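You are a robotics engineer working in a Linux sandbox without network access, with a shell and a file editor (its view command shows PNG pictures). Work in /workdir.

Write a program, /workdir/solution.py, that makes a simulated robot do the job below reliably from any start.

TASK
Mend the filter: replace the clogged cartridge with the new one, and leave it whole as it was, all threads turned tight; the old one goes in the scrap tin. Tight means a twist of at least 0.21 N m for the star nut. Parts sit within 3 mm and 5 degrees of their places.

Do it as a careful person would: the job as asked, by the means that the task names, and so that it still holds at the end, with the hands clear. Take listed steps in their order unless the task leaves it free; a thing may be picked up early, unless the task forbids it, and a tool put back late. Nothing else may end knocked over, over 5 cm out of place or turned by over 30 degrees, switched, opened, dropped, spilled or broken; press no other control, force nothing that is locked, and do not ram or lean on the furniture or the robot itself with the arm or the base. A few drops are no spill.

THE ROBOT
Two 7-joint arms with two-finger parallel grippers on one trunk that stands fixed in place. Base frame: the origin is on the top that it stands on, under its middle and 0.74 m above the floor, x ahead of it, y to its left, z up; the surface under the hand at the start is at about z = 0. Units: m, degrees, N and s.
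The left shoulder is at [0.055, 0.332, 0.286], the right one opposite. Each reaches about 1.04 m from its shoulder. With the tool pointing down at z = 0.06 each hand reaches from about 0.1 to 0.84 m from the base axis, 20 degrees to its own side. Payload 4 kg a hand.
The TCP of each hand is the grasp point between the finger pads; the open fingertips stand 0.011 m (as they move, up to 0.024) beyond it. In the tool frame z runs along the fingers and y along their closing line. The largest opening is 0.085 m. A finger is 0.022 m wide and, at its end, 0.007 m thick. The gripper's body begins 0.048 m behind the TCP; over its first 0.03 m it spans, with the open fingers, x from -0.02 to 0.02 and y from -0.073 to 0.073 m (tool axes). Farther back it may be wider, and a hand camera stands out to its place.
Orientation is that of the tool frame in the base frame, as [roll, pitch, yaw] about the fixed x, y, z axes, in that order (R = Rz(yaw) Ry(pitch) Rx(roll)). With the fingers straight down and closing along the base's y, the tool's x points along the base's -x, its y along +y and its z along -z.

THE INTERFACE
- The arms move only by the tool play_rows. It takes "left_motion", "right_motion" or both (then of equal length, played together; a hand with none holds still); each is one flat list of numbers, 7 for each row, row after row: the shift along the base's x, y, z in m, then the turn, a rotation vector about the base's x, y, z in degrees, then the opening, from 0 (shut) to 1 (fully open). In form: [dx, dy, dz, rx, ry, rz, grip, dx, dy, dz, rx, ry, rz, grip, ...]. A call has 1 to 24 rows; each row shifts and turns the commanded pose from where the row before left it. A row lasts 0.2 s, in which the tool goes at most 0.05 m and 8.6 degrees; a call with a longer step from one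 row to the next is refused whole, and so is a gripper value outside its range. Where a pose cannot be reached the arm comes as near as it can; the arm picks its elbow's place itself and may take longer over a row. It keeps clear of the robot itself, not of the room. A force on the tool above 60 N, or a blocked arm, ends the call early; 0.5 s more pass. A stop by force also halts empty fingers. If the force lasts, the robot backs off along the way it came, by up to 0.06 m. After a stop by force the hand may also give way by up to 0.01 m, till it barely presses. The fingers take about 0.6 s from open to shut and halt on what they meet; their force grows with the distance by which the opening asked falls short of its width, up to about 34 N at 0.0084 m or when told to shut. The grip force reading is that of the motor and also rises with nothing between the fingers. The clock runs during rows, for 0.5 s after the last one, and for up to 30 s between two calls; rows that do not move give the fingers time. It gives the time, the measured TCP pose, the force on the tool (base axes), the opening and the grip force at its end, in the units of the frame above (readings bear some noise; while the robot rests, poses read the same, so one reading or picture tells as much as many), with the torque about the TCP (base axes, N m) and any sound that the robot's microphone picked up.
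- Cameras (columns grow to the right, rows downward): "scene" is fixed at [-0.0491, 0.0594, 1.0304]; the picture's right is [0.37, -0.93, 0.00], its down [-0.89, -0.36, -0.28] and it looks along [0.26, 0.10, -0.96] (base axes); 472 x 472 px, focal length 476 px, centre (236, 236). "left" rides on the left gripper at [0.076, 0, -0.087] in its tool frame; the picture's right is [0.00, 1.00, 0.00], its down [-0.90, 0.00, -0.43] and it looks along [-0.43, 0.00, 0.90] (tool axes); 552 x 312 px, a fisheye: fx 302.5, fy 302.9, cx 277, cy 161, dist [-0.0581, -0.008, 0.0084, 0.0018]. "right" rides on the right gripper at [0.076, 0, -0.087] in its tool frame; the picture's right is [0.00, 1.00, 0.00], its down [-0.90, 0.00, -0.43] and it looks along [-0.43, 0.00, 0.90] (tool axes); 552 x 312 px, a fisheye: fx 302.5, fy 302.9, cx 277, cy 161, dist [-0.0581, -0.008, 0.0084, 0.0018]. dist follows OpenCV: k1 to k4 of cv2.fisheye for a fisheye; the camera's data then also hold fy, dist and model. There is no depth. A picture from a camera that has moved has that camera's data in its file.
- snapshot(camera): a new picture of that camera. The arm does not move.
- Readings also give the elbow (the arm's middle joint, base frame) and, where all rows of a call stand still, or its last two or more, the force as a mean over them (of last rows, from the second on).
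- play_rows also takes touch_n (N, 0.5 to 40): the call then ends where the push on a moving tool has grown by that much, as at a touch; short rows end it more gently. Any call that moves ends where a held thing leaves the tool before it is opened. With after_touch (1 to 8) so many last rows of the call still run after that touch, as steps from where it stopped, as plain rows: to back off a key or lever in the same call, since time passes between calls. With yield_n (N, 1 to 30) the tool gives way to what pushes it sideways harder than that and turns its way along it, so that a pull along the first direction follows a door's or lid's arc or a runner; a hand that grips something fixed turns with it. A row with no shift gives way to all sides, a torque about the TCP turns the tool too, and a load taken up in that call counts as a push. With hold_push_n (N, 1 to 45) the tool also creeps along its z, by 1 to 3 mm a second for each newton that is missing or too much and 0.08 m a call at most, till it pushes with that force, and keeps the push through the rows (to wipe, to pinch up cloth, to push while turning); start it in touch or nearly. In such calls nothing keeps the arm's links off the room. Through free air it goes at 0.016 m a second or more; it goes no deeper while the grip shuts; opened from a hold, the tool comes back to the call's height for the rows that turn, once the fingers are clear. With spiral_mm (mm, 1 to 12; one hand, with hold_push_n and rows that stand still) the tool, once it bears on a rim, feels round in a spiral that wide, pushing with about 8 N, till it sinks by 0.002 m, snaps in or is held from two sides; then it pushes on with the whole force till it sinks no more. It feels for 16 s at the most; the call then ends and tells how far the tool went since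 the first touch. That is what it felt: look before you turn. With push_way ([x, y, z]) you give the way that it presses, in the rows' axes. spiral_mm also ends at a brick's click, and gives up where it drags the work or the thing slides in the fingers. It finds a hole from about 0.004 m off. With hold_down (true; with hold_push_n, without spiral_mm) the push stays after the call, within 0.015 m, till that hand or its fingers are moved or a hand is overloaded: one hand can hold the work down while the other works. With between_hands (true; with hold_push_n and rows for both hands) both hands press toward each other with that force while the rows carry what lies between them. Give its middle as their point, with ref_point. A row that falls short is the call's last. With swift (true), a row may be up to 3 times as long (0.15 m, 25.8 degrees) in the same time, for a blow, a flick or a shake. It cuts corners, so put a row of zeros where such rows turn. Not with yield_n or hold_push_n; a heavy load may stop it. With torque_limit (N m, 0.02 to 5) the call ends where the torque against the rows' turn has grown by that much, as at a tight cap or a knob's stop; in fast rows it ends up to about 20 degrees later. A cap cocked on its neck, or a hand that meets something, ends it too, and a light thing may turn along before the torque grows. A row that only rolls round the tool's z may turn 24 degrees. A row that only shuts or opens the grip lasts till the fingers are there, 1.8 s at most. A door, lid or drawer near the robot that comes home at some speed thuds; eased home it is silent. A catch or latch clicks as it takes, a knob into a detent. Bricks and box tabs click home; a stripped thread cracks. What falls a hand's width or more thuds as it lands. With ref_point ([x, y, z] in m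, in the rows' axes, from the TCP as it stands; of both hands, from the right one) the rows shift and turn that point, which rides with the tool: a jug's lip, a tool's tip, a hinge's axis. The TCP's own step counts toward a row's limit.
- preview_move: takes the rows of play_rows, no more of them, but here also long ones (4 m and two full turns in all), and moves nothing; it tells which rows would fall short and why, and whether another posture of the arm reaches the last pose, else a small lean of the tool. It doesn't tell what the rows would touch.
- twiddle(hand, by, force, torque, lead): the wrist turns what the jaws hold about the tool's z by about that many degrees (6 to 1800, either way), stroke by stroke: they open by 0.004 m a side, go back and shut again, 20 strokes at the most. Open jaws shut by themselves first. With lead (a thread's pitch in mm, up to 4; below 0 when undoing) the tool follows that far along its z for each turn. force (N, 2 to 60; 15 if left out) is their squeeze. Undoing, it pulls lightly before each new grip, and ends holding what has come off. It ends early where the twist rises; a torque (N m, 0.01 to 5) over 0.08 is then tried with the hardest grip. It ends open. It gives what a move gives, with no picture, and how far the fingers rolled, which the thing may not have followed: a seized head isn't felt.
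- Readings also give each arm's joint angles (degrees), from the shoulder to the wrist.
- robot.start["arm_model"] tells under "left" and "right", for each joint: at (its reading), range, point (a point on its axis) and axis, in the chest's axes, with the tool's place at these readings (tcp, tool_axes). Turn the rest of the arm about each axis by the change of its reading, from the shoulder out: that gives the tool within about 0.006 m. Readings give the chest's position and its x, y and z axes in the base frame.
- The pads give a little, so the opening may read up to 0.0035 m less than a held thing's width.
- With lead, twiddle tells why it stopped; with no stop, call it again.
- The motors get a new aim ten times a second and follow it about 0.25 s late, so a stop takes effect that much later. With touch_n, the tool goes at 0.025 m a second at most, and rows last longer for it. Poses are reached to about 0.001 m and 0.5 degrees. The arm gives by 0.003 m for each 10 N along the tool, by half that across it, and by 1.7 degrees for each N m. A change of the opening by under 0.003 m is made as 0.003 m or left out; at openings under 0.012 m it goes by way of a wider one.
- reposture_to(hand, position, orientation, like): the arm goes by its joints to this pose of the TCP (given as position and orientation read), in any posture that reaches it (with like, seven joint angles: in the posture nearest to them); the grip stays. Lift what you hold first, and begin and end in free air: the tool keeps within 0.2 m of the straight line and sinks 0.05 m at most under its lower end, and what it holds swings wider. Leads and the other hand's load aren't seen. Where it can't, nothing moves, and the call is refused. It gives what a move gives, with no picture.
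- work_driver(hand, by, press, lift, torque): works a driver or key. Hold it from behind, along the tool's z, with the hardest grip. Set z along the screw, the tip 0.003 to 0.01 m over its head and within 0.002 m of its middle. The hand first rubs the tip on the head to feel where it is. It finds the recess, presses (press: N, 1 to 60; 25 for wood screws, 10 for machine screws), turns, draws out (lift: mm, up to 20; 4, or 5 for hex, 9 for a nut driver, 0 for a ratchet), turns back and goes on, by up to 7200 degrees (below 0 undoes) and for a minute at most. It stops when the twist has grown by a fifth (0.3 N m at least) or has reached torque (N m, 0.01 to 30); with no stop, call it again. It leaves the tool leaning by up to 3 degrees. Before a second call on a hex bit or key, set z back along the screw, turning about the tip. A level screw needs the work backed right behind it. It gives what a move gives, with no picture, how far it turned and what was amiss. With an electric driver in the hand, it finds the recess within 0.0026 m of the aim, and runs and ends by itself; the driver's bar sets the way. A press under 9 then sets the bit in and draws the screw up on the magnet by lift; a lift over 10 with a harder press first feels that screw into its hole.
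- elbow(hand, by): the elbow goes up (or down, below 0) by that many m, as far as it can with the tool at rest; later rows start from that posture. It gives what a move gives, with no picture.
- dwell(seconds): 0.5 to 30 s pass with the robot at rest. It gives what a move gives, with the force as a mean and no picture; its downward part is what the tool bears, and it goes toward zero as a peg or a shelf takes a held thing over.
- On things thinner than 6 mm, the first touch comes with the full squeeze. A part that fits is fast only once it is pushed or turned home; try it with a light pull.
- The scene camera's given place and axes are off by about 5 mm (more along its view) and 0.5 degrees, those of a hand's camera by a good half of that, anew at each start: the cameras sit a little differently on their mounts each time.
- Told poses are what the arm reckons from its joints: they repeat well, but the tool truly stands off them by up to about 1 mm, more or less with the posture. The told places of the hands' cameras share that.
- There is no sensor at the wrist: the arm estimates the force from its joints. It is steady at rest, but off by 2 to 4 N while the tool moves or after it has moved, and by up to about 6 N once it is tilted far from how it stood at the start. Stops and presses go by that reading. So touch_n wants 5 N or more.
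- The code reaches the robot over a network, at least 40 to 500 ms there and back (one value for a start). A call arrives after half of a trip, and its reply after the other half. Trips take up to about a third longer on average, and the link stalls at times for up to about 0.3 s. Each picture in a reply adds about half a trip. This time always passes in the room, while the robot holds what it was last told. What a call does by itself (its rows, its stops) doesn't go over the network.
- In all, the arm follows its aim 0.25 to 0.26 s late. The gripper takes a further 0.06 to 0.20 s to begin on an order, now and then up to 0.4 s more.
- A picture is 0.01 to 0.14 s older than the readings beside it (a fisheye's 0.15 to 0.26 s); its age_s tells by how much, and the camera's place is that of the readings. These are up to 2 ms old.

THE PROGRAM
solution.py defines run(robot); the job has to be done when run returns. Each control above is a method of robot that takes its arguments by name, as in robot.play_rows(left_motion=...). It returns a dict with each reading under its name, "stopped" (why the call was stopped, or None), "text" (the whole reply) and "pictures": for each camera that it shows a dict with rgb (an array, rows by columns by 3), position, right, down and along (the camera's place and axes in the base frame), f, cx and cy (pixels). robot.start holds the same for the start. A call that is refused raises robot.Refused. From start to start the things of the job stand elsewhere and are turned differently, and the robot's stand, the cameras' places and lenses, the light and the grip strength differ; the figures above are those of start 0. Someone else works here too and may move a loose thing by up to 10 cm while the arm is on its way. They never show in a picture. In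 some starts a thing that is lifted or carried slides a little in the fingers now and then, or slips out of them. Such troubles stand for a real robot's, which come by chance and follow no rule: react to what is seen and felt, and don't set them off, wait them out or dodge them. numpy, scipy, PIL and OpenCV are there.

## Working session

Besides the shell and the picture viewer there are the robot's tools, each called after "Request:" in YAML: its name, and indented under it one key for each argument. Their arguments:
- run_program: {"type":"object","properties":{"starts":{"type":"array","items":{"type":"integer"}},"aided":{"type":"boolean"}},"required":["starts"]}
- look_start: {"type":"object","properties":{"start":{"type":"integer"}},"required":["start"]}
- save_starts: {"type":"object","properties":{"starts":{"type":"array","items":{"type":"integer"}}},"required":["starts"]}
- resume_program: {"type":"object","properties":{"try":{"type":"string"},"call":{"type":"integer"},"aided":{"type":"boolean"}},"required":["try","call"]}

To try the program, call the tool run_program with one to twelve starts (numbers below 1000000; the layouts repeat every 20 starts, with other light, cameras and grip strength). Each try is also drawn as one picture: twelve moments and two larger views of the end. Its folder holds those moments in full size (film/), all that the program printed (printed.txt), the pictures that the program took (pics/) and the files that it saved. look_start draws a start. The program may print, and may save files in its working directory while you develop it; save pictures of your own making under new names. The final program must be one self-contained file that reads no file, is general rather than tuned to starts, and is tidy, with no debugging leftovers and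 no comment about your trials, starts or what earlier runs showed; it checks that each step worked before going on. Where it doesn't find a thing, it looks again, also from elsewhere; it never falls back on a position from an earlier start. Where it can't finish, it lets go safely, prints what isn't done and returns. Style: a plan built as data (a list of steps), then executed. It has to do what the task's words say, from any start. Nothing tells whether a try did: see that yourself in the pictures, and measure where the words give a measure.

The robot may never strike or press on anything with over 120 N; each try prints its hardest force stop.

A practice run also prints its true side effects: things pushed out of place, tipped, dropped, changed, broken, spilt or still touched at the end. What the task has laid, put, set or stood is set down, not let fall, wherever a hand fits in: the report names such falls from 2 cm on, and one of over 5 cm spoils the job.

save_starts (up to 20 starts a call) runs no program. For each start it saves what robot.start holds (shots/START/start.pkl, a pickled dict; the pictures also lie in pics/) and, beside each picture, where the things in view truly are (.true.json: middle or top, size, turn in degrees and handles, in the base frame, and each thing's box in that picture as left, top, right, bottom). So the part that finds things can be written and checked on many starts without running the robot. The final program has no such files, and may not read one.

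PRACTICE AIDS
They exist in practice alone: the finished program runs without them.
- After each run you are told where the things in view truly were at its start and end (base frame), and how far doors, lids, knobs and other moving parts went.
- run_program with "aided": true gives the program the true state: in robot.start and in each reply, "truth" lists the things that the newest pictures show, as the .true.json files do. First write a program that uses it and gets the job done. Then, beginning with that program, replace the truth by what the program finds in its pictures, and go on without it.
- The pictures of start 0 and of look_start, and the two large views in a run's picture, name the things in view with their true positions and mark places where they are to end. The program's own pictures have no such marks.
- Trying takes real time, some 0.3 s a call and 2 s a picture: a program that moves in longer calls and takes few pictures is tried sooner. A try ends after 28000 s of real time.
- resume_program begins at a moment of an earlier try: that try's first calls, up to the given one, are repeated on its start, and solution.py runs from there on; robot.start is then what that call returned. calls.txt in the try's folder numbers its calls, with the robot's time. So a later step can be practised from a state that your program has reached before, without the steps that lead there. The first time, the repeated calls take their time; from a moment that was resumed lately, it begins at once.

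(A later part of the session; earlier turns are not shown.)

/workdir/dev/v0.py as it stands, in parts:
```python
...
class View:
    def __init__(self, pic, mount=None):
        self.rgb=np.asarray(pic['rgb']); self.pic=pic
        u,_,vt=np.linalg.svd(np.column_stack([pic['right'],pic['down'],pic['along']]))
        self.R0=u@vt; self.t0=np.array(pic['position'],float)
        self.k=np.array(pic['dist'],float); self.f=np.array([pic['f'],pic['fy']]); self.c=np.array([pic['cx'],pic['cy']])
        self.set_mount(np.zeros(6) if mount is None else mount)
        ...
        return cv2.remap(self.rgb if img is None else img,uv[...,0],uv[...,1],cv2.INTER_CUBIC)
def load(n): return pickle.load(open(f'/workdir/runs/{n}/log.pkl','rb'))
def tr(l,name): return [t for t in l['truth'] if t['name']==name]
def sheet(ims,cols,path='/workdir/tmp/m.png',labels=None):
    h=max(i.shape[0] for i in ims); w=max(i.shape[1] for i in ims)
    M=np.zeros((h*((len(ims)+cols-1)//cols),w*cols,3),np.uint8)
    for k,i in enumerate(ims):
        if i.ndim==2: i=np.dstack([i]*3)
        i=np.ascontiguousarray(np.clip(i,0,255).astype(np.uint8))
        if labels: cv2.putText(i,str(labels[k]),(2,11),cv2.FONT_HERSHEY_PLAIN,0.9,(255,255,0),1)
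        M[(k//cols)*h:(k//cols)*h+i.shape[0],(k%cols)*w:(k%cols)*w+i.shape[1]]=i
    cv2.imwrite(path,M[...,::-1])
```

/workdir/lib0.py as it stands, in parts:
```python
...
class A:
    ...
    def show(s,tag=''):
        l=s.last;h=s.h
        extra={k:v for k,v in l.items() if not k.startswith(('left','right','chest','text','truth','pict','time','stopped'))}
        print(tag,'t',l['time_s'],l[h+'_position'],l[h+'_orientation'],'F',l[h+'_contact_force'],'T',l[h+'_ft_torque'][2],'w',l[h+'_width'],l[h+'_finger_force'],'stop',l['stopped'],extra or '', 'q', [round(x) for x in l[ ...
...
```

```bash
cd /workdir; cat > dev/p1_vision.py <<'E'
import itertools
from dataclasses import dataclass, field

import cv2
import numpy as np
from scipy.optimize import least_squares
from scipy.spatial.transform import Rotation

X, Y, Z = np.eye(3)


def about(axis, degrees):
    """Rotation matrix (or a stack of them) about an axis."""
    return Rotation.from_rotvec(np.multiply.outer(degrees, axis), degrees=True).as_matrix()


def wrap(degrees, period=360.0):
    return (degrees + period / 2) % period - period / 2


@dataclass
class Pose:
    """Place and axes of a frame; a part's frame lies in the middle of its foot."""
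    p: np.ndarray
    R: np.ndarray

    @staticmethod
    def upright(xy, z, yaw=0.0):
        return Pose(np.array([xy[0], xy[1], z], float), about(Z, yaw))

    @property
    def xy(self):
        return self.p[:2]

    @property
    def yaw(self):
        return float(np.degrees(np.arctan2(self.R[1, 0], self.R[0, 0])))

    def point(self, local):
        return np.asarray(local, float) @ self.R.T + self.p

    def inverse(self):
        return Pose(-self.R.T @ self.p, self.R.T)

    def __matmul__(self, other):
        return Pose(self.point(other.p), self.R @ other.R)


# ---------------------------------------------------------------- shapes

def circle(radius, z, x=0.0, n=36, foot=False):
    """Outline rows of point, tangent and facing; a foot shows only on the side that faces the camera."""
    a = np.linspace(0, 2 * np.pi, n, endpoint=False)
    out = np.column_stack([np.cos(a), np.sin(a), 0 * a])
    return np.hstack([radius * out + [x, 0, z], np.cross(Z, out), out * foot])


def rectangle(length, width, z, foot=False):
    rows = []
    for out, half, span in ((X, length / 2, width), (Y, width / 2, length)):
        along = np.cross(Z, out)
        for side, s in itertools.product((-1, 1), np.arange(-0.42, 0.43, 0.007 / span)):
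            rows.append([*(side * half * out + s * span * along + z * Z), *along, *(side * out * foot)])
    return np.array(rows)


@dataclass
class Shape:
    """What a thing looks like: its outlines, and patches of points with the colour that they show."""
    outlines: list
    patches: list

    def __post_init__(self):
        self.edges = np.vstack(self.outlines)


def patch(colour, *outlines):
    return colour, np.vstack(outlines)[:, :3]


ROD = 0.058
NUT_SHAPE = Shape([circle(0.0139, 0.018), circle(0.0043, 0.018, n=18), circle(0.0139, 0.002, foot=True)],
                  [patch("black", circle(0.009, 0.018, n=10))])
PLATE = [rectangle(0.143, 0.061, 0.0165), circle(0.0115, 0.036, n=24)]
PLATE_PAINT = patch("blue", rectangle(0.07, 0.048, 0.017))
HEAD_SHAPE = Shape(PLATE + [circle(0.0052, 0.017, x, n=14) for x in (-ROD, ROD)], [PLATE_PAINT])
CLOSED_SHAPE = Shape(PLATE + [circle(r, 0.035, x, n=18) for x in (-ROD, ROD) for r in (0.0043, 0.0139)],
                     [PLATE_PAINT, patch("black", *[circle(0.009, 0.035, x, n=6) for x in (-ROD, ROD)])])
SLEEVE_SHAPE = Shape([circle(0.029, 0.11), circle(0.025, 0.11), circle(0.029, 0.0, foot=True)],
                     [patch("grey", circle(0.027, 0.11, n=16))])
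CARTRIDGE = [circle(0.02, 0.097), circle(0.008, 0.097, n=24), circle(0.02, 0.0, foot=True)]
NEW_SHAPE = Shape(CARTRIDGE, [patch("white", circle(0.014, 0.097, n=12))])
OLD_SHAPE = Shape(CARTRIDGE, [patch("purple", circle(0.014, 0.097, n=12))])
TIN_SHAPE = Shape([rectangle(0.159, 0.129, 0.04)],
                  [patch("grey", rectangle(0.135, 0.105, 0.04))])


# ---------------------------------------------------------------- pictures

def ramp(value, zero, one):
    return np.clip((value - zero) / (one - zero), 0, 1)


class View:
    """A picture of a hand's fisheye camera; mount corrects the camera's told place and axes."""

    def __init__(self, picture, mount):
        u, _, vt = np.linalg.svd(np.column_stack([picture[k] for k in ("right", "down", "along")]))
        self.told = Pose(np.array(picture["position"], float), u @ vt)
        self.focal = np.array([picture["f"], picture["fy"]])
        self.centre = np.array([picture["cx"], picture["cy"]]) - 0.5
        self.dist = np.array(picture["dist"], float)
        self.remount(mount)
        log = np.log(np.asarray(picture["rgb"], np.float32) + 8)
        red, green, blue = cv2.split(log)
        self.tones = cv2.merge([(red + green + blue) / 3, red - blue, green - (red + blue) / 2])
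        self.size = np.array(log.shape[1::-1])
        self.colours = self._colours()
        self.edges = {blur: self._edges(blur) for blur in (0.8, 2.0)}

    def remount(self, mount):
        self.camera = self.told @ Pose(mount[:3], Rotation.from_rotvec(mount[3:]).as_matrix())

    def project(self, points):
        q = (points - self.camera.p) @ self.camera.R
        r = np.hypot(q[..., 0], q[..., 1]) + 1e-12
        angle = np.arctan2(r, q[..., 2])
        a2, k = np.minimum(angle, 1.3) ** 2, self.dist
        bent = angle * (1 + a2 * (k[0] + a2 * (k[1] + a2 * (k[2] + a2 * k[3]))))
        return q[..., :2] * (bent / r)[..., None] * self.focal + self.centre

    def inside(self, pixels):
        return ((pixels > 1) & (pixels < self.size - 2)).all(-1)

    @staticmethod
    def sample(image, pixels):
        pixels = pixels.astype(np.float32)
        return cv2.remap(image, pixels[..., 0], pixels[..., 1], cv2.INTER_LINEAR)

    def _colours(self):
        """How well each pixel fits each colour, judged against the bench's wood in the same picture."""
        tones = cv2.GaussianBlur(self.tones, (0, 0), 0.9)
        pixels = self.project(np.mgrid[0.1:0.6:0.008, -0.55:0.5:0.008, 0:1][..., 0].transpose(1, 2, 0))
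        bench = self.sample(tones, pixels)[self.inside(pixels)]
        warm = bench[bench[:, 1] > np.percentile(bench[:, 1], 90) - 0.16]
        light, warmth, green = cv2.split(tones - np.median(warm, 0).astype(np.float32))
        grey = ramp(warmth, -0.1, -0.22) * ramp(warmth, -0.9, -0.65) * ramp(green, -0.2, -0.12)
        return {"wood": ramp(abs(warmth), 0.22, 0.14) * ramp(abs(green), 0.1, 0.06) * ramp(light, -1.2, -0.9),
                "blue": ramp(warmth, -0.55, -0.8),
                "purple": ramp(green, -0.12, -0.2),
                "grey": grey,
                "white": grey * ramp(light, 0.0, 0.3),
                "black": grey * ramp(light, -0.05, -0.35)}

    def _edges(self, blur):
        """Edge strength from 0 to 1 as a vector at twice the angle of the edge's normal."""
        tones = cv2.GaussianBlur(self.tones * np.float32([1, 0.5, 1]), (0, 0), blur)
        gx, gy = (cv2.Scharr(tones, -1, *order, scale=1 / 32) for order in ((1, 0), (0, 1)))
        doubled = np.dstack([(gx * gx - gy * gy).sum(2), 2 * (gx * gy).sum(2)])
        strength = np.sqrt(np.linalg.norm(doubled, axis=2, keepdims=True)) + 1e-6
        return doubled / (strength * (strength + 0.08 / blur))

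    def colour_score(self, shape, places, axes):
        scores = [self.sample(self.colours[colour], self.project(points @ axes.mT + places[:, None])).mean(1)
                  for colour, points in shape.patches]
        return np.min(scores, 0)

    def edge_score(self, shape, places, axes, blur):
        """For each pose, how well the picture's edges run along the shape's outlines."""
        points = shape.edges[:, :3] @ axes.mT + places[:, None]
        pixels = self.project(points)
        run = self.project(points + 1e-4 * shape.edges[:, 3:6] @ axes.mT) - pixels
        du, dv = run[..., 0], run[..., 1]
        edges = self.sample(self.edges[blur], pixels)
        agree = (edges[..., 0] * (dv * dv - du * du) - edges[..., 1] * 2 * du * dv) / (du * du + dv * dv + 1e-12)
        middle = len(places) // 2
        shown = ((shape.edges[:, 6:] @ axes[middle].T) * (self.camera.p - points[middle])).sum(1) >= 0
        return agree[:, shown].mean(1)


def fit(views, shape, pose, freedoms, pivot=(0, 0, 0), levels=5):
    """Best pose and its score by a shrinking grid search.

    A freedom is ("shift" or "turn", axis in the base frame, reach, first step); turns go about the pivot,
    a point of the part.
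    """
    for level in range(levels):
        grids = [step * np.arange(-round(reach / step), round(reach / step) + 1) if level == 0
                 else step * 0.5 ** level * np.arange(-2, 3) for _, _, reach, step in freedoms]
        values = np.array(list(itertools.product(*grids)))
        centres, axes = np.tile(pose.point(pivot), (len(values), 1)), np.tile(pose.R, (len(values), 1, 1))
        for (kind, axis, _, _), value in zip(freedoms, values.T):
            if kind == "shift":
                centres += np.outer(value, axis)
            else:
                axes = about(axis, value) @ axes
        places = centres - axes @ np.array(pivot, float)
        scores = np.mean([view.edge_score(shape, places, axes, 2.0 if level < 1 else 0.8)
                          + 0.2 * view.colour_score(shape, places, axes) for view in views], 0)
        best = int(np.argmax(scores))
        pose = Pose(places[best], axes[best])
    return pose, float(scores[best])


def flat(reach, step=0.0015):
    return [("shift", X, reach, step), ("shift", Y, reach, step)]
E
cat > dev/dv.py <<'E'
import pickle,sys,time
from p1_vision import *
np.set_printoptions(precision=2,suppress=True,linewidth=200)
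def load(n): return pickle.load(open(f'/workdir/runs/{n}/log.pkl','rb'))
def tr(l,name): return [t for t in l['truth'] if t['name']==name]
def sheet(ims,cols,path='/workdir/tmp/m.png',labels=None):
    h=max(i.shape[0] for i in ims); w=max(i.shape[1] for i in ims)
    M=np.zeros((h*((len(ims)+cols-1)//cols),w*cols,3),np.uint8)
    for k,i in enumerate(ims):
        if i.ndim==2: i=np.dstack([i]*3)
        i=np.ascontiguousarray(np.clip(i,0,255).astype(np.uint8))
        if labels: cv2.putText(i,str(labels[k]),(2,11),cv2.FONT_HERSHEY_PLAIN,0.9,(255,255,0),1)
        M[(k//cols)*h:(k//cols)*h+i.shape[0],(k%cols)*w:(k%cols)*w+i.shape[1]]=i
    cv2.imwrite(path,M[...,::-1])
def draw(rgb,v,shape,pose,sc=3,crop=True):
    im=cv2.resize((255*(rgb/255.)**0.7).astype(np.uint8),None,fx=sc,fy=sc,interpolation=cv2.INTER_CUBIC)
    P=pose.point(shape.edges[:,:3]); sh=((shape.edges[:,6:]@pose.R.T)*(v.camera.p-P)).sum(1)>=0
    uv=(v.project(P[sh])+0.5)*sc-0.5
    for p in uv: cv2.circle(im,tuple(int(round(x)) for x in p),1,(255,0,0),-1)
    if crop:
        lo=np.maximum(uv.min(0)-25,0).astype(int); hi=(uv.max(0)+25).astype(int); im=im[lo[1]:hi[1],lo[0]:hi[0]]
    return im
E
cat > tmp/a.py <<'E'
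import sys; sys.path.insert(0,'dev')
from dv import *
print(np.__version__)
def calib(views,pose):
    mount=np.zeros(6)
    marks=np.array([[x,y,0.017] for x in(-.07,.07) for y in(-.03,.03)]+[[x,0,.035] for x in(-ROD,0,ROD)])
    for it in range(2):
        obs=[];sc=[]
        for v in views:
            v.remount(mount)
            p,s=fit([v],CLOSED_SHAPE,pose,flat(0.009 if it==0 else 0.002,0.002)+[('shift',Z,0.006 if it==0 else 0.002,0.002),('turn',Z,1,1)],pivot=(0,0,.03))
            obs.append(v.project(p.point(marks))); sc.append((p.p-pose.p)*1000)
        def res(q):
            P=Pose.upright(q[6:8],0.137+q[9],q[8]); out=[q[:3]/0.004,q[3:6]/0.006,[q[9]/0.001]]
            for v,o in zip(views,obs):
                v.remount(q[:6]); out.append((v.project(P.point(marks))-o).ravel()/1.5)
            return np.concatenate(out)
        r=least_squares(res,[*mount,*pose.xy,pose.yaw,0],x_scale=[1e-3]*8+[1,1e-3])
        mount=r.x[:6]; pose=Pose.upright(r.x[6:8],0.137+r.x[9],r.x[8])
    for v in views: v.remount(mount)
    return mount,pose,sc
if __name__=='__main__':
  for s in range(20,32):
    L=load(f'011_start{s}'); t=time.time()
    c=np.array(tr(L[4],'filter head')[0]['centre'])
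    V=[View(l['pic'],np.zeros(6)) for l in L[4:7]]
    m,p,sc=calib(V,Pose.upright(c,0.137,90))
    print(s,L[4]['hand'],m[:3]*1000,np.degrees(m[3:]),'err',(p.p-[*c[:2],.137])*1000,round(p.yaw,2),*sc,round(time.time()-t,1))
E
python tmp/a.py
```

```text
2.3.5
20 left [ 1.14  2.02 -2.37] [0.02 0.09 0.03] err [ 0.14  0.25 -0.18] 89.94 [ 0.   -0.38 -0.12] [-0.25  0.25  0.25] [-0.12  0.13 -0.87] 0.6
21 left [-3.01 -0.05 -3.35] [ 0.   -0.15 -0.04] err [-0.77 -1.15 -0.19] 89.84 [0.   0.25 0.25] [ 0.   -0.38  0.37] [-0.62  0.   -1.12] 0.5
22 right [-1.19 -0.22 -2.14] [ 0.05 -0.    0.01] err [-0.47 -0.47 -0.12] 90.05 [ 0.    0.   -0.13] [0.12 0.25 0.63] [-0.25  0.   -0.62] 0.5
23 left [-1.32 -0.7  -3.14] [0.02 0.13 0.07] err [ 0.83 -0.86 -0.17] 89.89 [ 0.38 -0.25  0.5 ] [-0.62 -0.5   0.62] [-0.25  0.63 -1.38] 0.5
24 right [-1.93  4.37 -0.51] [-0.1  -0.11 -0.03] err [-0.36 -0.42 -0.15] 90.0 [0.   0.   0.25] [-0.12  0.13  0.  ] [-0.25  0.   -1.  ] 0.5
25 right [2.44 3.78 0.75] [-0.1   0.08  0.01] err [-0.51 -0.22 -0.06] 89.92 [-0.12  0.13  0.38] [-0.12  0.   -0.12] [ 0.    0.   -0.13] 0.5
26 right [-0.8   0.42  3.11] [-0.07 -0.04 -0.01] err [-0.29  0.53  0.16] 90.17 [-0.25 -0.12  1.12] [-0.12  0.12 -0.38] [-0.25 -0.12 -0.5 ] 0.5
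27 right [ 1.04  0.51 -1.21] [-0.04 -0.01 -0.02] err [ 0.12 -0.14 -0.08] 89.51 [-0.12  0.    0.5 ] [ 0.    0.13 -0.12] [-0.25 -0.25 -0.5 ] 0.5
28 left [ 0.56 -0.4   1.94] [-0.03  0.12  0.05] err [0.25 0.86 0.12] 89.83 [ 0.12 -0.38  0.75] [-0.62  0.   -0.37] [ 0.12  0.38 -0.25] 0.5
29 right [ 1.57  0.24 -0.9 ] [-0.01 -0.02 -0.03] err [-0.3  -0.26 -0.06] 90.12 [0.   0.   0.38] [-0.12  0.25  0.25] [-0.25 -0.25 -0.75] 0.5
30 right [0.15 0.36 3.06] [0.08 0.08 0.04] err [-0.22  0.26  0.15] 89.73 [-0.38  0.13  0.  ] [ 0.25 -0.38  0.5 ] [0.12 0.5  0.  ] 0.5
31 left [-1.07 -1.03  1.95] [ 0.01 -0.05 -0.01] err [0.14 0.93 0.14] 89.88 [0.   0.   0.13] [-0.12  0.13 -0.37] [0. 0. 0.] 0.5
```

```bash
cd /workdir; sed -i 's/axes\.mT/axes.transpose(0, 2, 1)/g' dev/p1_vision.py; cp tmp/a.py dev/cal0.py; cat > tmp/b.py <<'E'
import sys; sys.path.insert(0,'dev')
from dv import *
from cal0 import calib
L=load('009_start0'); L2=load('010_start0')
V=[View(l['pic'],np.zeros(6)) for l in L[3:6]]
m,p,sc=calib(V,Pose.upright([.31,.05],0.137,90)); print(m*1000,p.p*1000)
S={'star nut':NUT_SHAPE,'filter head':HEAD_SHAPE,'clear sleeve':SLEEVE_SHAPE,'clogged cartridge':OLD_SHAPE,'new cartridge':NEW_SHAPE}
ims=[];lab=[]
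for LL,i,n in [(L,i,'star nut') for i in (7,8,9,10,12,13,14,15)]+[(L,i,'filter head') for i in (16,19,20,21,22,23)]+[(L,i,'clear sleeve') for i in (24,27,28,29,30,31)]+[(L,i,'clogged cartridge') for i in (32,35,36,38)]+[(L2,i,'new cartridge') for i in (0,1,2,3,10)]+[(L2,12,'clear sleeve'),(L2,20,'filter head')]:
    l=LL[i]; v=View(l['pic'],m if l['hand']=='right' else np.zeros(6))
    t=min(tr(l,n),key=lambda t:np.linalg.norm(t['centre']-l['p']))
    P=Pose.upright(t['centre'],t['centre'][2]-t['size'][2]/2,t['yaw'])
    fr=flat(0.008)+([('turn',Z,3,1.5)] if n=='filter head' else [])
    p,s=fit([v],S[n],P,fr)
    p2,s2=fit([v],S[n],P,fr+[('shift',Z,0.004,0.002)])
    print(i,l['hand'][0],l['tag'],(p.p-P.p)*1000,round(s,2),'| z free',(p2.p-P.p)*1000,round(s2,2),'col %.2f'%v.colour_score(S[n],p.p[None],p.R[None])[0],'tilt',t['tilt'])
    im=draw(l['pic']['rgb'],v,S[n],p); k=min(280/im.shape[1],280/im.shape[0],1.5); ims.append(cv2.resize(im,None,fx=k,fy=k,interpolation=cv2.INTER_AREA)); lab.append(i)
sheet(ims,6,labels=lab)
E
python tmp/b.py
```

```text
2.3.5
[-1.28  2.69  5.29 -1.59 -0.93 -0.2 ] [309.35  50.04 137.22]
7 r nut held [ 0.38 -0.84  0.  ] 0.64 | z free [ 1.41 -0.94 -1.12] 0.64 col 0.70 tilt 0
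8 r star nut held low [0.37 0.38 0.  ] 0.61 | z free [0.38 0.37 0.  ] 0.61 col 0.65 tilt 0
9 r star nut parked near [-0.09 -0.28  0.  ] 0.7 | z free [ 0.47 -0.19 -1.13] 0.71 col 0.95 tilt 0
10 r star nut parked [ 0.   -0.37  0.  ] 0.77 | z free [-1.12 -0.28  3.75] 0.77 col 1.00 tilt 0
12 r nut held [ 0.37 -0.56  0.  ] 0.64 | z free [ 1.13 -0.47 -0.88] 0.64 col 0.58 tilt 0
13 r star nut held low [ 1.03 -0.28  0.  ] 0.57 | z free [ 1.31 -0.28 -0.38] 0.57 col 0.40 tilt 0
14 r star nut parked near [-0.09  0.09  0.  ] 0.72 | z free [ 0.28  0.09 -0.75] 0.72 col 0.98 tilt 0
15 r star nut parked [0.   0.28 0.  ] 0.79 | z free [-0.94  0.28  3.25] 0.79 col 1.00 tilt 0
16 r head on [-0.75  0.47  0.  ] 0.7 | z free [-0.75  0.75  0.5 ] 0.71 col 1.00 tilt 0
19 r head held seat [-1.03  0.75  0.  ] 0.61 | z free [-1.13  0.66 -0.13] 0.61 col 0.90 tilt 0
20 r head held [-0.47  0.47  0.  ] 0.65 | z free [-0.47  0.47  0.  ] 0.65 col 0.90 tilt 0
21 r filter head held low [-0.37  0.28  0.  ] 0.64 | z free [-0.37  0.28  0.  ] 0.64 col 0.88 tilt 0
22 r filter head parked near [-0.56  0.56  0.  ] 0.78 | z free [-0.56  0.47 -0.25] 0.78 col 0.95 tilt 0
23 r filter head parked [-0.66 -0.09  0.  ] 0.84 | z free [-0.56 -0.19 -0.75] 0.84 col 1.00 tilt 0
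24 r sleeve on [-0.47 -0.28  0.  ] 0.86 | z free [-0.47  0.09  1.5 ] 0.87 col 1.00 tilt 0
27 r sleeve held seat [-0.09 -0.38  0.  ] 0.61 | z free [0.   0.19 1.  ] 0.65 col 0.85 tilt 0
28 r sleeve held [ 0.   -0.19  0.  ] 0.69 | z free [0.   0.   0.37] 0.69 col 0.80 tilt 0
29 r clear sleeve held low [-0.56  0.    0.  ] 0.65 | z free [-0.56  0.56  1.  ] 0.69 col 0.98 tilt 0
30 r clear sleeve parked near [-0.84 -0.09  0.  ] 0.73 | z free [-0.94  0.37  1.13] 0.75 col 1.00 tilt 0
31 r clear sleeve parked [-0.84 -0.66  0.  ] 0.9 | z free [-0.84 -0.56  0.62] 0.9 col 1.00 tilt 0
32 l old on [ 0.   -1.69  0.  ] 0.83 | z free [-0.09 -0.28 -5.63] 0.85 col 1.00 tilt 0
35 l old held seat [ 1.12 -4.41  0.  ] 0.56 | z free [ 0.66  0.28 -5.5 ] 0.68 col 1.00 tilt 0
36 l old held [ 0.75 -3.66  0.  ] 0.58 | z free [ 0.37  0.09 -4.88] 0.74 col 1.00 tilt 0
38 l clogged cartridge parked near [ 0.19 -2.63  0.  ] 0.7 | z free [ 0.09  0.19 -6.38] 0.77 col 1.00 tilt 0
0 r new [-0.84  0.    0.  ] 0.8 | z free [-0.94 -0.66 -1.75] 0.8 col 1.00 tilt 0
1 r new [-0.38  0.19  0.  ] 0.76 | z free [-0.47 -0.84 -1.88] 0.78 col 1.00 tilt 0
2 r new held [-0.09  0.19  0.  ] 0.62 | z free [-0.19 -1.03 -1.63] 0.66 col 0.77 tilt 0
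3 r new held [-0.28  0.56  0.  ] 0.62 | z free [-0.56 -0.84 -1.87] 0.65 col 0.81 tilt 0
10 r new seated [-0.28  0.19  0.  ] 0.52 | z free [-0.19 -1.78 -2.38] 0.59 col 0.65 tilt 1
12 r sleeve held [ 0.37 -0.28  0.  ] 0.72 | z free [0.37 0.38 1.13] 0.76 col 1.00 tilt 0
20 r head held [0.09 0.47 0.  ] 0.6 | z free [-0.09  0.94  0.75] 0.62 col 0.86 tilt 0
```

View /workdir/tmp/m.png

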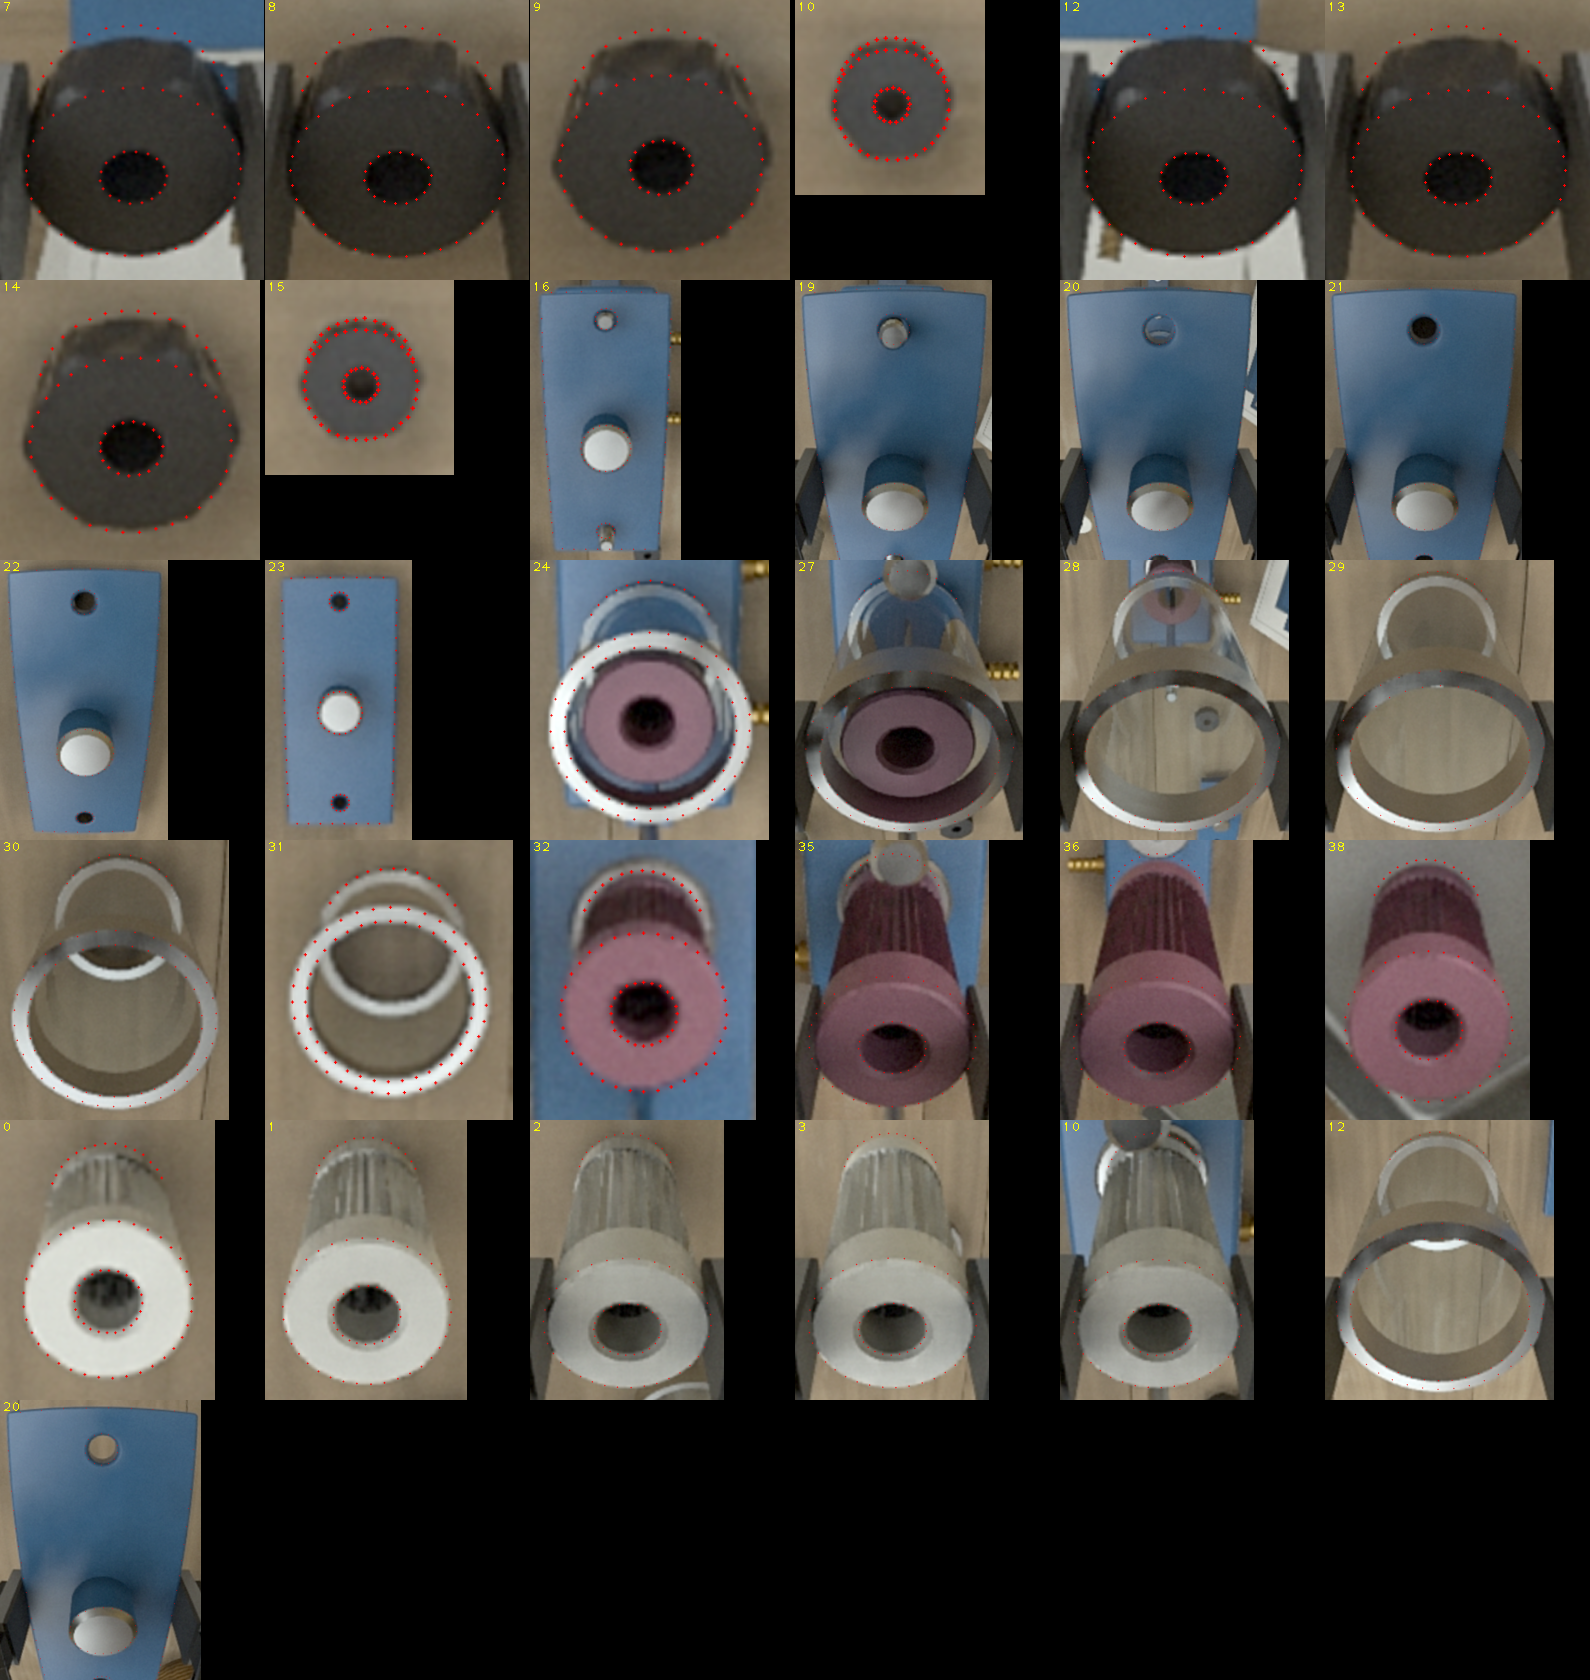

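```bash
cd /workdir; python - <<'E'
s=open('dev/p1_vision.py').read()
s=s.replace('''class Shape:
    """What a thing looks like: its outlines, and patches of points with the colour that they show."""
    outlines: list
    patches: list
''','''class Shape:
    """What a thing looks like: its outlines, and patches of points with the colour that they show."""
    outlines: list
    patches: list
    oblong: bool = False
''')
s=s.replace('''def rectangle(length, width, z, foot=False):
    rows = []
    for out, half, span in ((X, length / 2, width), (Y, width / 2, length)):
        along = np.cross(Z, out)
        for side, s in itertools.product((-1, 1), np.arange(-0.42, 0.43, 0.007 / span)):
            rows.append([*(side * half * out + s * span * along + z * Z), *along, *(side * out * foot)])
    return np.array(rows)
''','''def rectangle(length, width, z, spacing=0.007):
    rows = []
    for out, half, span in ((X, length / 2, width), (Y, width / 2, length)):
        along = np.cross(Z, out)
        for side, s in itertools.product((-1, 1), np.linspace(-0.42, 0.42, round(span / spacing))):
            rows.append([*(side * half * out + s * span * along + z * Z), *along, 0, 0, 0])
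    return np.array(rows)
''')
a=s.index('ROD = 0.058'); b=s.index('# ---------------------------------------------------------------- pictures')
s=s[:a]+'''ROD = 0.058
NUT_SHAPE = Shape([circle(0.0139, 0.018), circle(0.0043, 0.018, n=18), circle(0.0122, 0.002, foot=True)],
                  [patch("black", circle(0.009, 0.018, n=8))])
PLATE = [rectangle(0.143, 0.061, 0.0165), circle(0.0115, 0.036, n=24)]
PLATE_PAINT = patch("blue", rectangle(0.08, 0.048, 0.017, 0.025))
HEAD_SHAPE = Shape(PLATE + [circle(0.0052, 0.017, x, n=14) for x in (-ROD, ROD)], [PLATE_PAINT], True)
CLOSED_SHAPE = Shape(PLATE + [circle(r, 0.035, x, n=18) for x in (-ROD, ROD) for r in (0.0043, 0.0139)],
                     [PLATE_PAINT, patch("black", *[circle(0.009, 0.035, x, n=4) for x in (-ROD, ROD)])], True)
SLEEVE_SHAPE = Shape([circle(0.0292, 0.11), circle(0.0252, 0.11), circle(0.029, 0.0, foot=True)],
                     [patch("grey", circle(0.027, 0.11, n=12))])
CARTRIDGE = [circle(0.0196, 0.097), circle(0.008, 0.097, n=24), circle(0.0196, 0.0, foot=True)]
NEW_SHAPE = Shape(CARTRIDGE, [patch("white", circle(0.014, 0.097, n=8))])
OLD_SHAPE = Shape(CARTRIDGE, [patch("purple", circle(0.014, 0.097, n=8))])
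TIN_SHAPE = Shape([rectangle(0.159, 0.129, 0.04)],
                  [patch("grey", rectangle(0.14, 0.11, 0.04, 0.04)),
                   patch("wood", rectangle(0.2, 0.17, 0.02, 0.05))], True)


'''+s[b:]
s+='''

def search(view, shape, z, low, high):
    """Upright poses at a height, between two corners, where the picture may show the shape; best first."""
    step, yaws = (0.007, np.arange(0, 180, 10.0)) if shape.oblong else (0.003, [0.0])
    grid = np.mgrid[low[0]:high[0]:step, low[1]:high[1]:step].reshape(2, -1).T
    grid = np.column_stack([grid, np.full(len(grid), z)])
    grid = grid[view.inside(view.project(grid + shape.edges[0, 2] * Z))]
    rough = []
    for yaw, places in itertools.product(yaws, np.array_split(grid, len(grid) // 8000 + 1)):
        if len(places):
            axes = np.tile(about(Z, yaw), (len(places), 1, 1))
            colour = view.colour_score(shape, places, axes)
            keep = colour > 0.35
            if keep.any():
                scores = view.edge_score(shape, places[keep], axes[keep], 2.0) + 0.3 * colour[keep]
                rough += [(scores[i], places[keep][i], yaw) for i in np.argsort(-scores)[:40]]
    seeds = []
    for _, place, yaw in sorted(rough, key=lambda entry: -entry[0]):
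        if len(seeds) < 4 and all(np.linalg.norm(place - seed.p) > 0.02 for seed in seeds):
            seeds.append(Pose.upright(place, z, yaw))
    freedoms = flat(2 * step, step / 2) + [("turn", Z, 9, 3)] * shape.oblong
    return sorted((fit([view], shape, seed, freedoms) for seed in seeds), key=lambda found: -found[1])
'''
s=s.replace('''        middle = len(places) // 2
        shown = ((shape.edges[:, 6:] @ axes[middle].T) * (self.camera.p - points[middle])).sum(1) >= 0
        return agree[:, shown].mean(1)
''','''        facing = (shape.edges[:, 6:] @ axes.transpose(0, 2, 1) * (self.camera.p - points)).sum(2)
        shown = ramp(facing, -1e-9, 0) * np.where(shape.edges[:, 6:].any(1), ramp(facing, 0, 0.03), 1)
        return (agree * shown).sum(1) / shown.sum(1)
''')
open('dev/p1_vision.py','w').write(s)
E
cat > tmp/c.py <<'E'
import sys; sys.path.insert(0,'dev')
from dv import *
def test(v,l,name,shape,z):
    T=[np.array(t['centre'][:2]) for t in tr(l,name)]
    f=search(v,shape,z,(0.14,-0.52),(0.58,0.52))
    good=[s for p,s in f if T and min(np.linalg.norm(p.xy-t) for t in T)<0.012]
    bad=[s for p,s in f if not(T and min(np.linalg.norm(p.xy-t) for t in T)<0.012)]
    return '%s/%s'%('%.2f'%good[0] if good else ' -  ' if not T else 'miss','%.2f'%bad[0] if bad else ' -  ')
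for s in range(20,32):
    L=load(f'011_start{s}'); t=time.time()
    V=[View(l['pic'],np.zeros(6)) for l in L[:4]]
    print(s,*[' '.join(test(v,l,n,sh,z) for v,l in zip(V,L)) for n,sh,z in(('filter head',CLOSED_SHAPE,.137),('new cartridge',NEW_SHAPE,0),('scrap tin',TIN_SHAPE,0))],round(time.time()-t),sep=' | ')
L=load('009_start0')
for i in (24,31,40,41,42,44):
    l=L[i]; v=View(l['pic'],np.zeros(6))
    print(i,*[test(v,l,n,sh,0) for n,sh in(('star nut',NUT_SHAPE),('filter head',HEAD_SHAPE),('clear sleeve',SLEEVE_SHAPE),('clogged cartridge',OLD_SHAPE),('scrap tin',TIN_SHAPE))],sep=' | ')
E
python tmp/c.py
```

```text
20 | 0.63/0.21 0.59/0.30 0.65/0.25 0.63/0.34 | 0.75/0.38 0.81/0.34 0.76/0.32 0.91/0.40 | 0.72/0.63 miss/0.43  -  /0.69  -  /0.73 | 6
21 | 0.62/0.34 0.59/0.25 0.60/0.31 0.66/0.30 | miss/0.34 0.85/0.34 0.79/0.37 0.86/0.34 | 0.76/0.53 miss/0.47 0.71/0.49 0.72/0.54 | 6
22 | 0.61/0.24 0.60/0.26 0.61/0.33 0.62/0.33 | 0.76/0.35 0.82/0.36 0.81/0.41 0.90/0.40 | 0.69/0.49 miss/0.58 0.68/0.52 0.70/0.55 | 5
23 | miss/0.59 0.62/0.27 0.60/0.21 0.59/0.23 | miss/0.71 0.81/0.46 0.76/0.38 0.86/0.46 | 0.76/0.55 miss/0.54 0.74/0.49 0.65/0.54 | 5
24 | 0.65/0.24 0.59/0.30 0.63/0.30 0.64/0.30 | 0.74/0.33 0.62/0.36 0.73/0.36 0.57/0.39 | 0.92/0.72 0.45/0.47 0.78/0.43 0.73/0.55 | 8
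25 | 0.59/0.27 0.59/0.53 0.65/0.26 0.61/0.25 | 0.75/0.39 0.78/0.33 0.79/0.39 0.81/0.43 | 0.72/0.47 miss/0.47  -  /0.73  -  /0.69 | 7
26 | 0.58/0.24 0.57/0.24 0.62/0.30 0.62/0.32 | miss/0.36 0.84/0.38 0.73/0.42 0.81/0.33 |  -  /0.72  -  /0.49 0.65/0.46 0.63/0.50 | 7
27 | 0.67/0.24 0.57/0.26 0.66/0.26 0.59/0.33 | miss/0.40 0.80/0.35 0.77/0.34 0.78/0.40 | 0.77/0.50 miss/0.44 0.66/0.61 0.68/ -   | 8
28 | 0.57/0.41 0.60/0.37 0.61/0.28 0.61/0.26 | 0.79/0.41 0.81/0.37 0.81/0.36 0.88/0.37 |  -  /0.73  -  /0.58  -  /0.63  -  /0.58 | 6
29 | 0.57/0.24 0.59/0.25 0.59/0.29 0.61/0.30 | 0.70/0.38 0.83/0.32 0.77/0.42 0.84/0.34 | 0.76/0.51 miss/0.38  -  /0.71  -  /0.72 | 7
30 | 0.46/0.55 0.59/0.27 0.59/0.27 0.60/0.26 | miss/0.37 0.81/0.38 0.75/0.42 0.78/0.42 | 0.89/0.68 0.66/0.53 0.79/0.65 0.74/0.55 | 5
31 | 0.55/0.43 0.61/0.24 0.56/0.27 0.63/0.26 | miss/0.44 0.85/0.34 0.78/0.35 0.83/0.36 |  -  /0.90  -  /0.73 0.84/0.62 0.73/0.54 | 6
24 | 0.85/0.55 | 0.61/0.54 | 0.75/0.35 | 0.54/0.30 | miss/0.43
31 | miss/0.34 | 0.82/0.29 | 0.90/0.29 | miss/ -   | miss/0.27
40 | miss/0.46 | 0.69/0.55 | miss/0.46 | 0.89/0.23 | 0.76/0.59
41 | 0.84/0.50 | 0.67/0.55 | miss/0.34 | miss/ -   | miss/0.43
42 | 0.86/0.51 | miss/0.47 | miss/0.34 | miss/ -   | miss/0.34
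44 | 0.81/0.41 | 0.81/0.36 | 0.87/0.43 | miss/0.39 | 0.51/0.50
```

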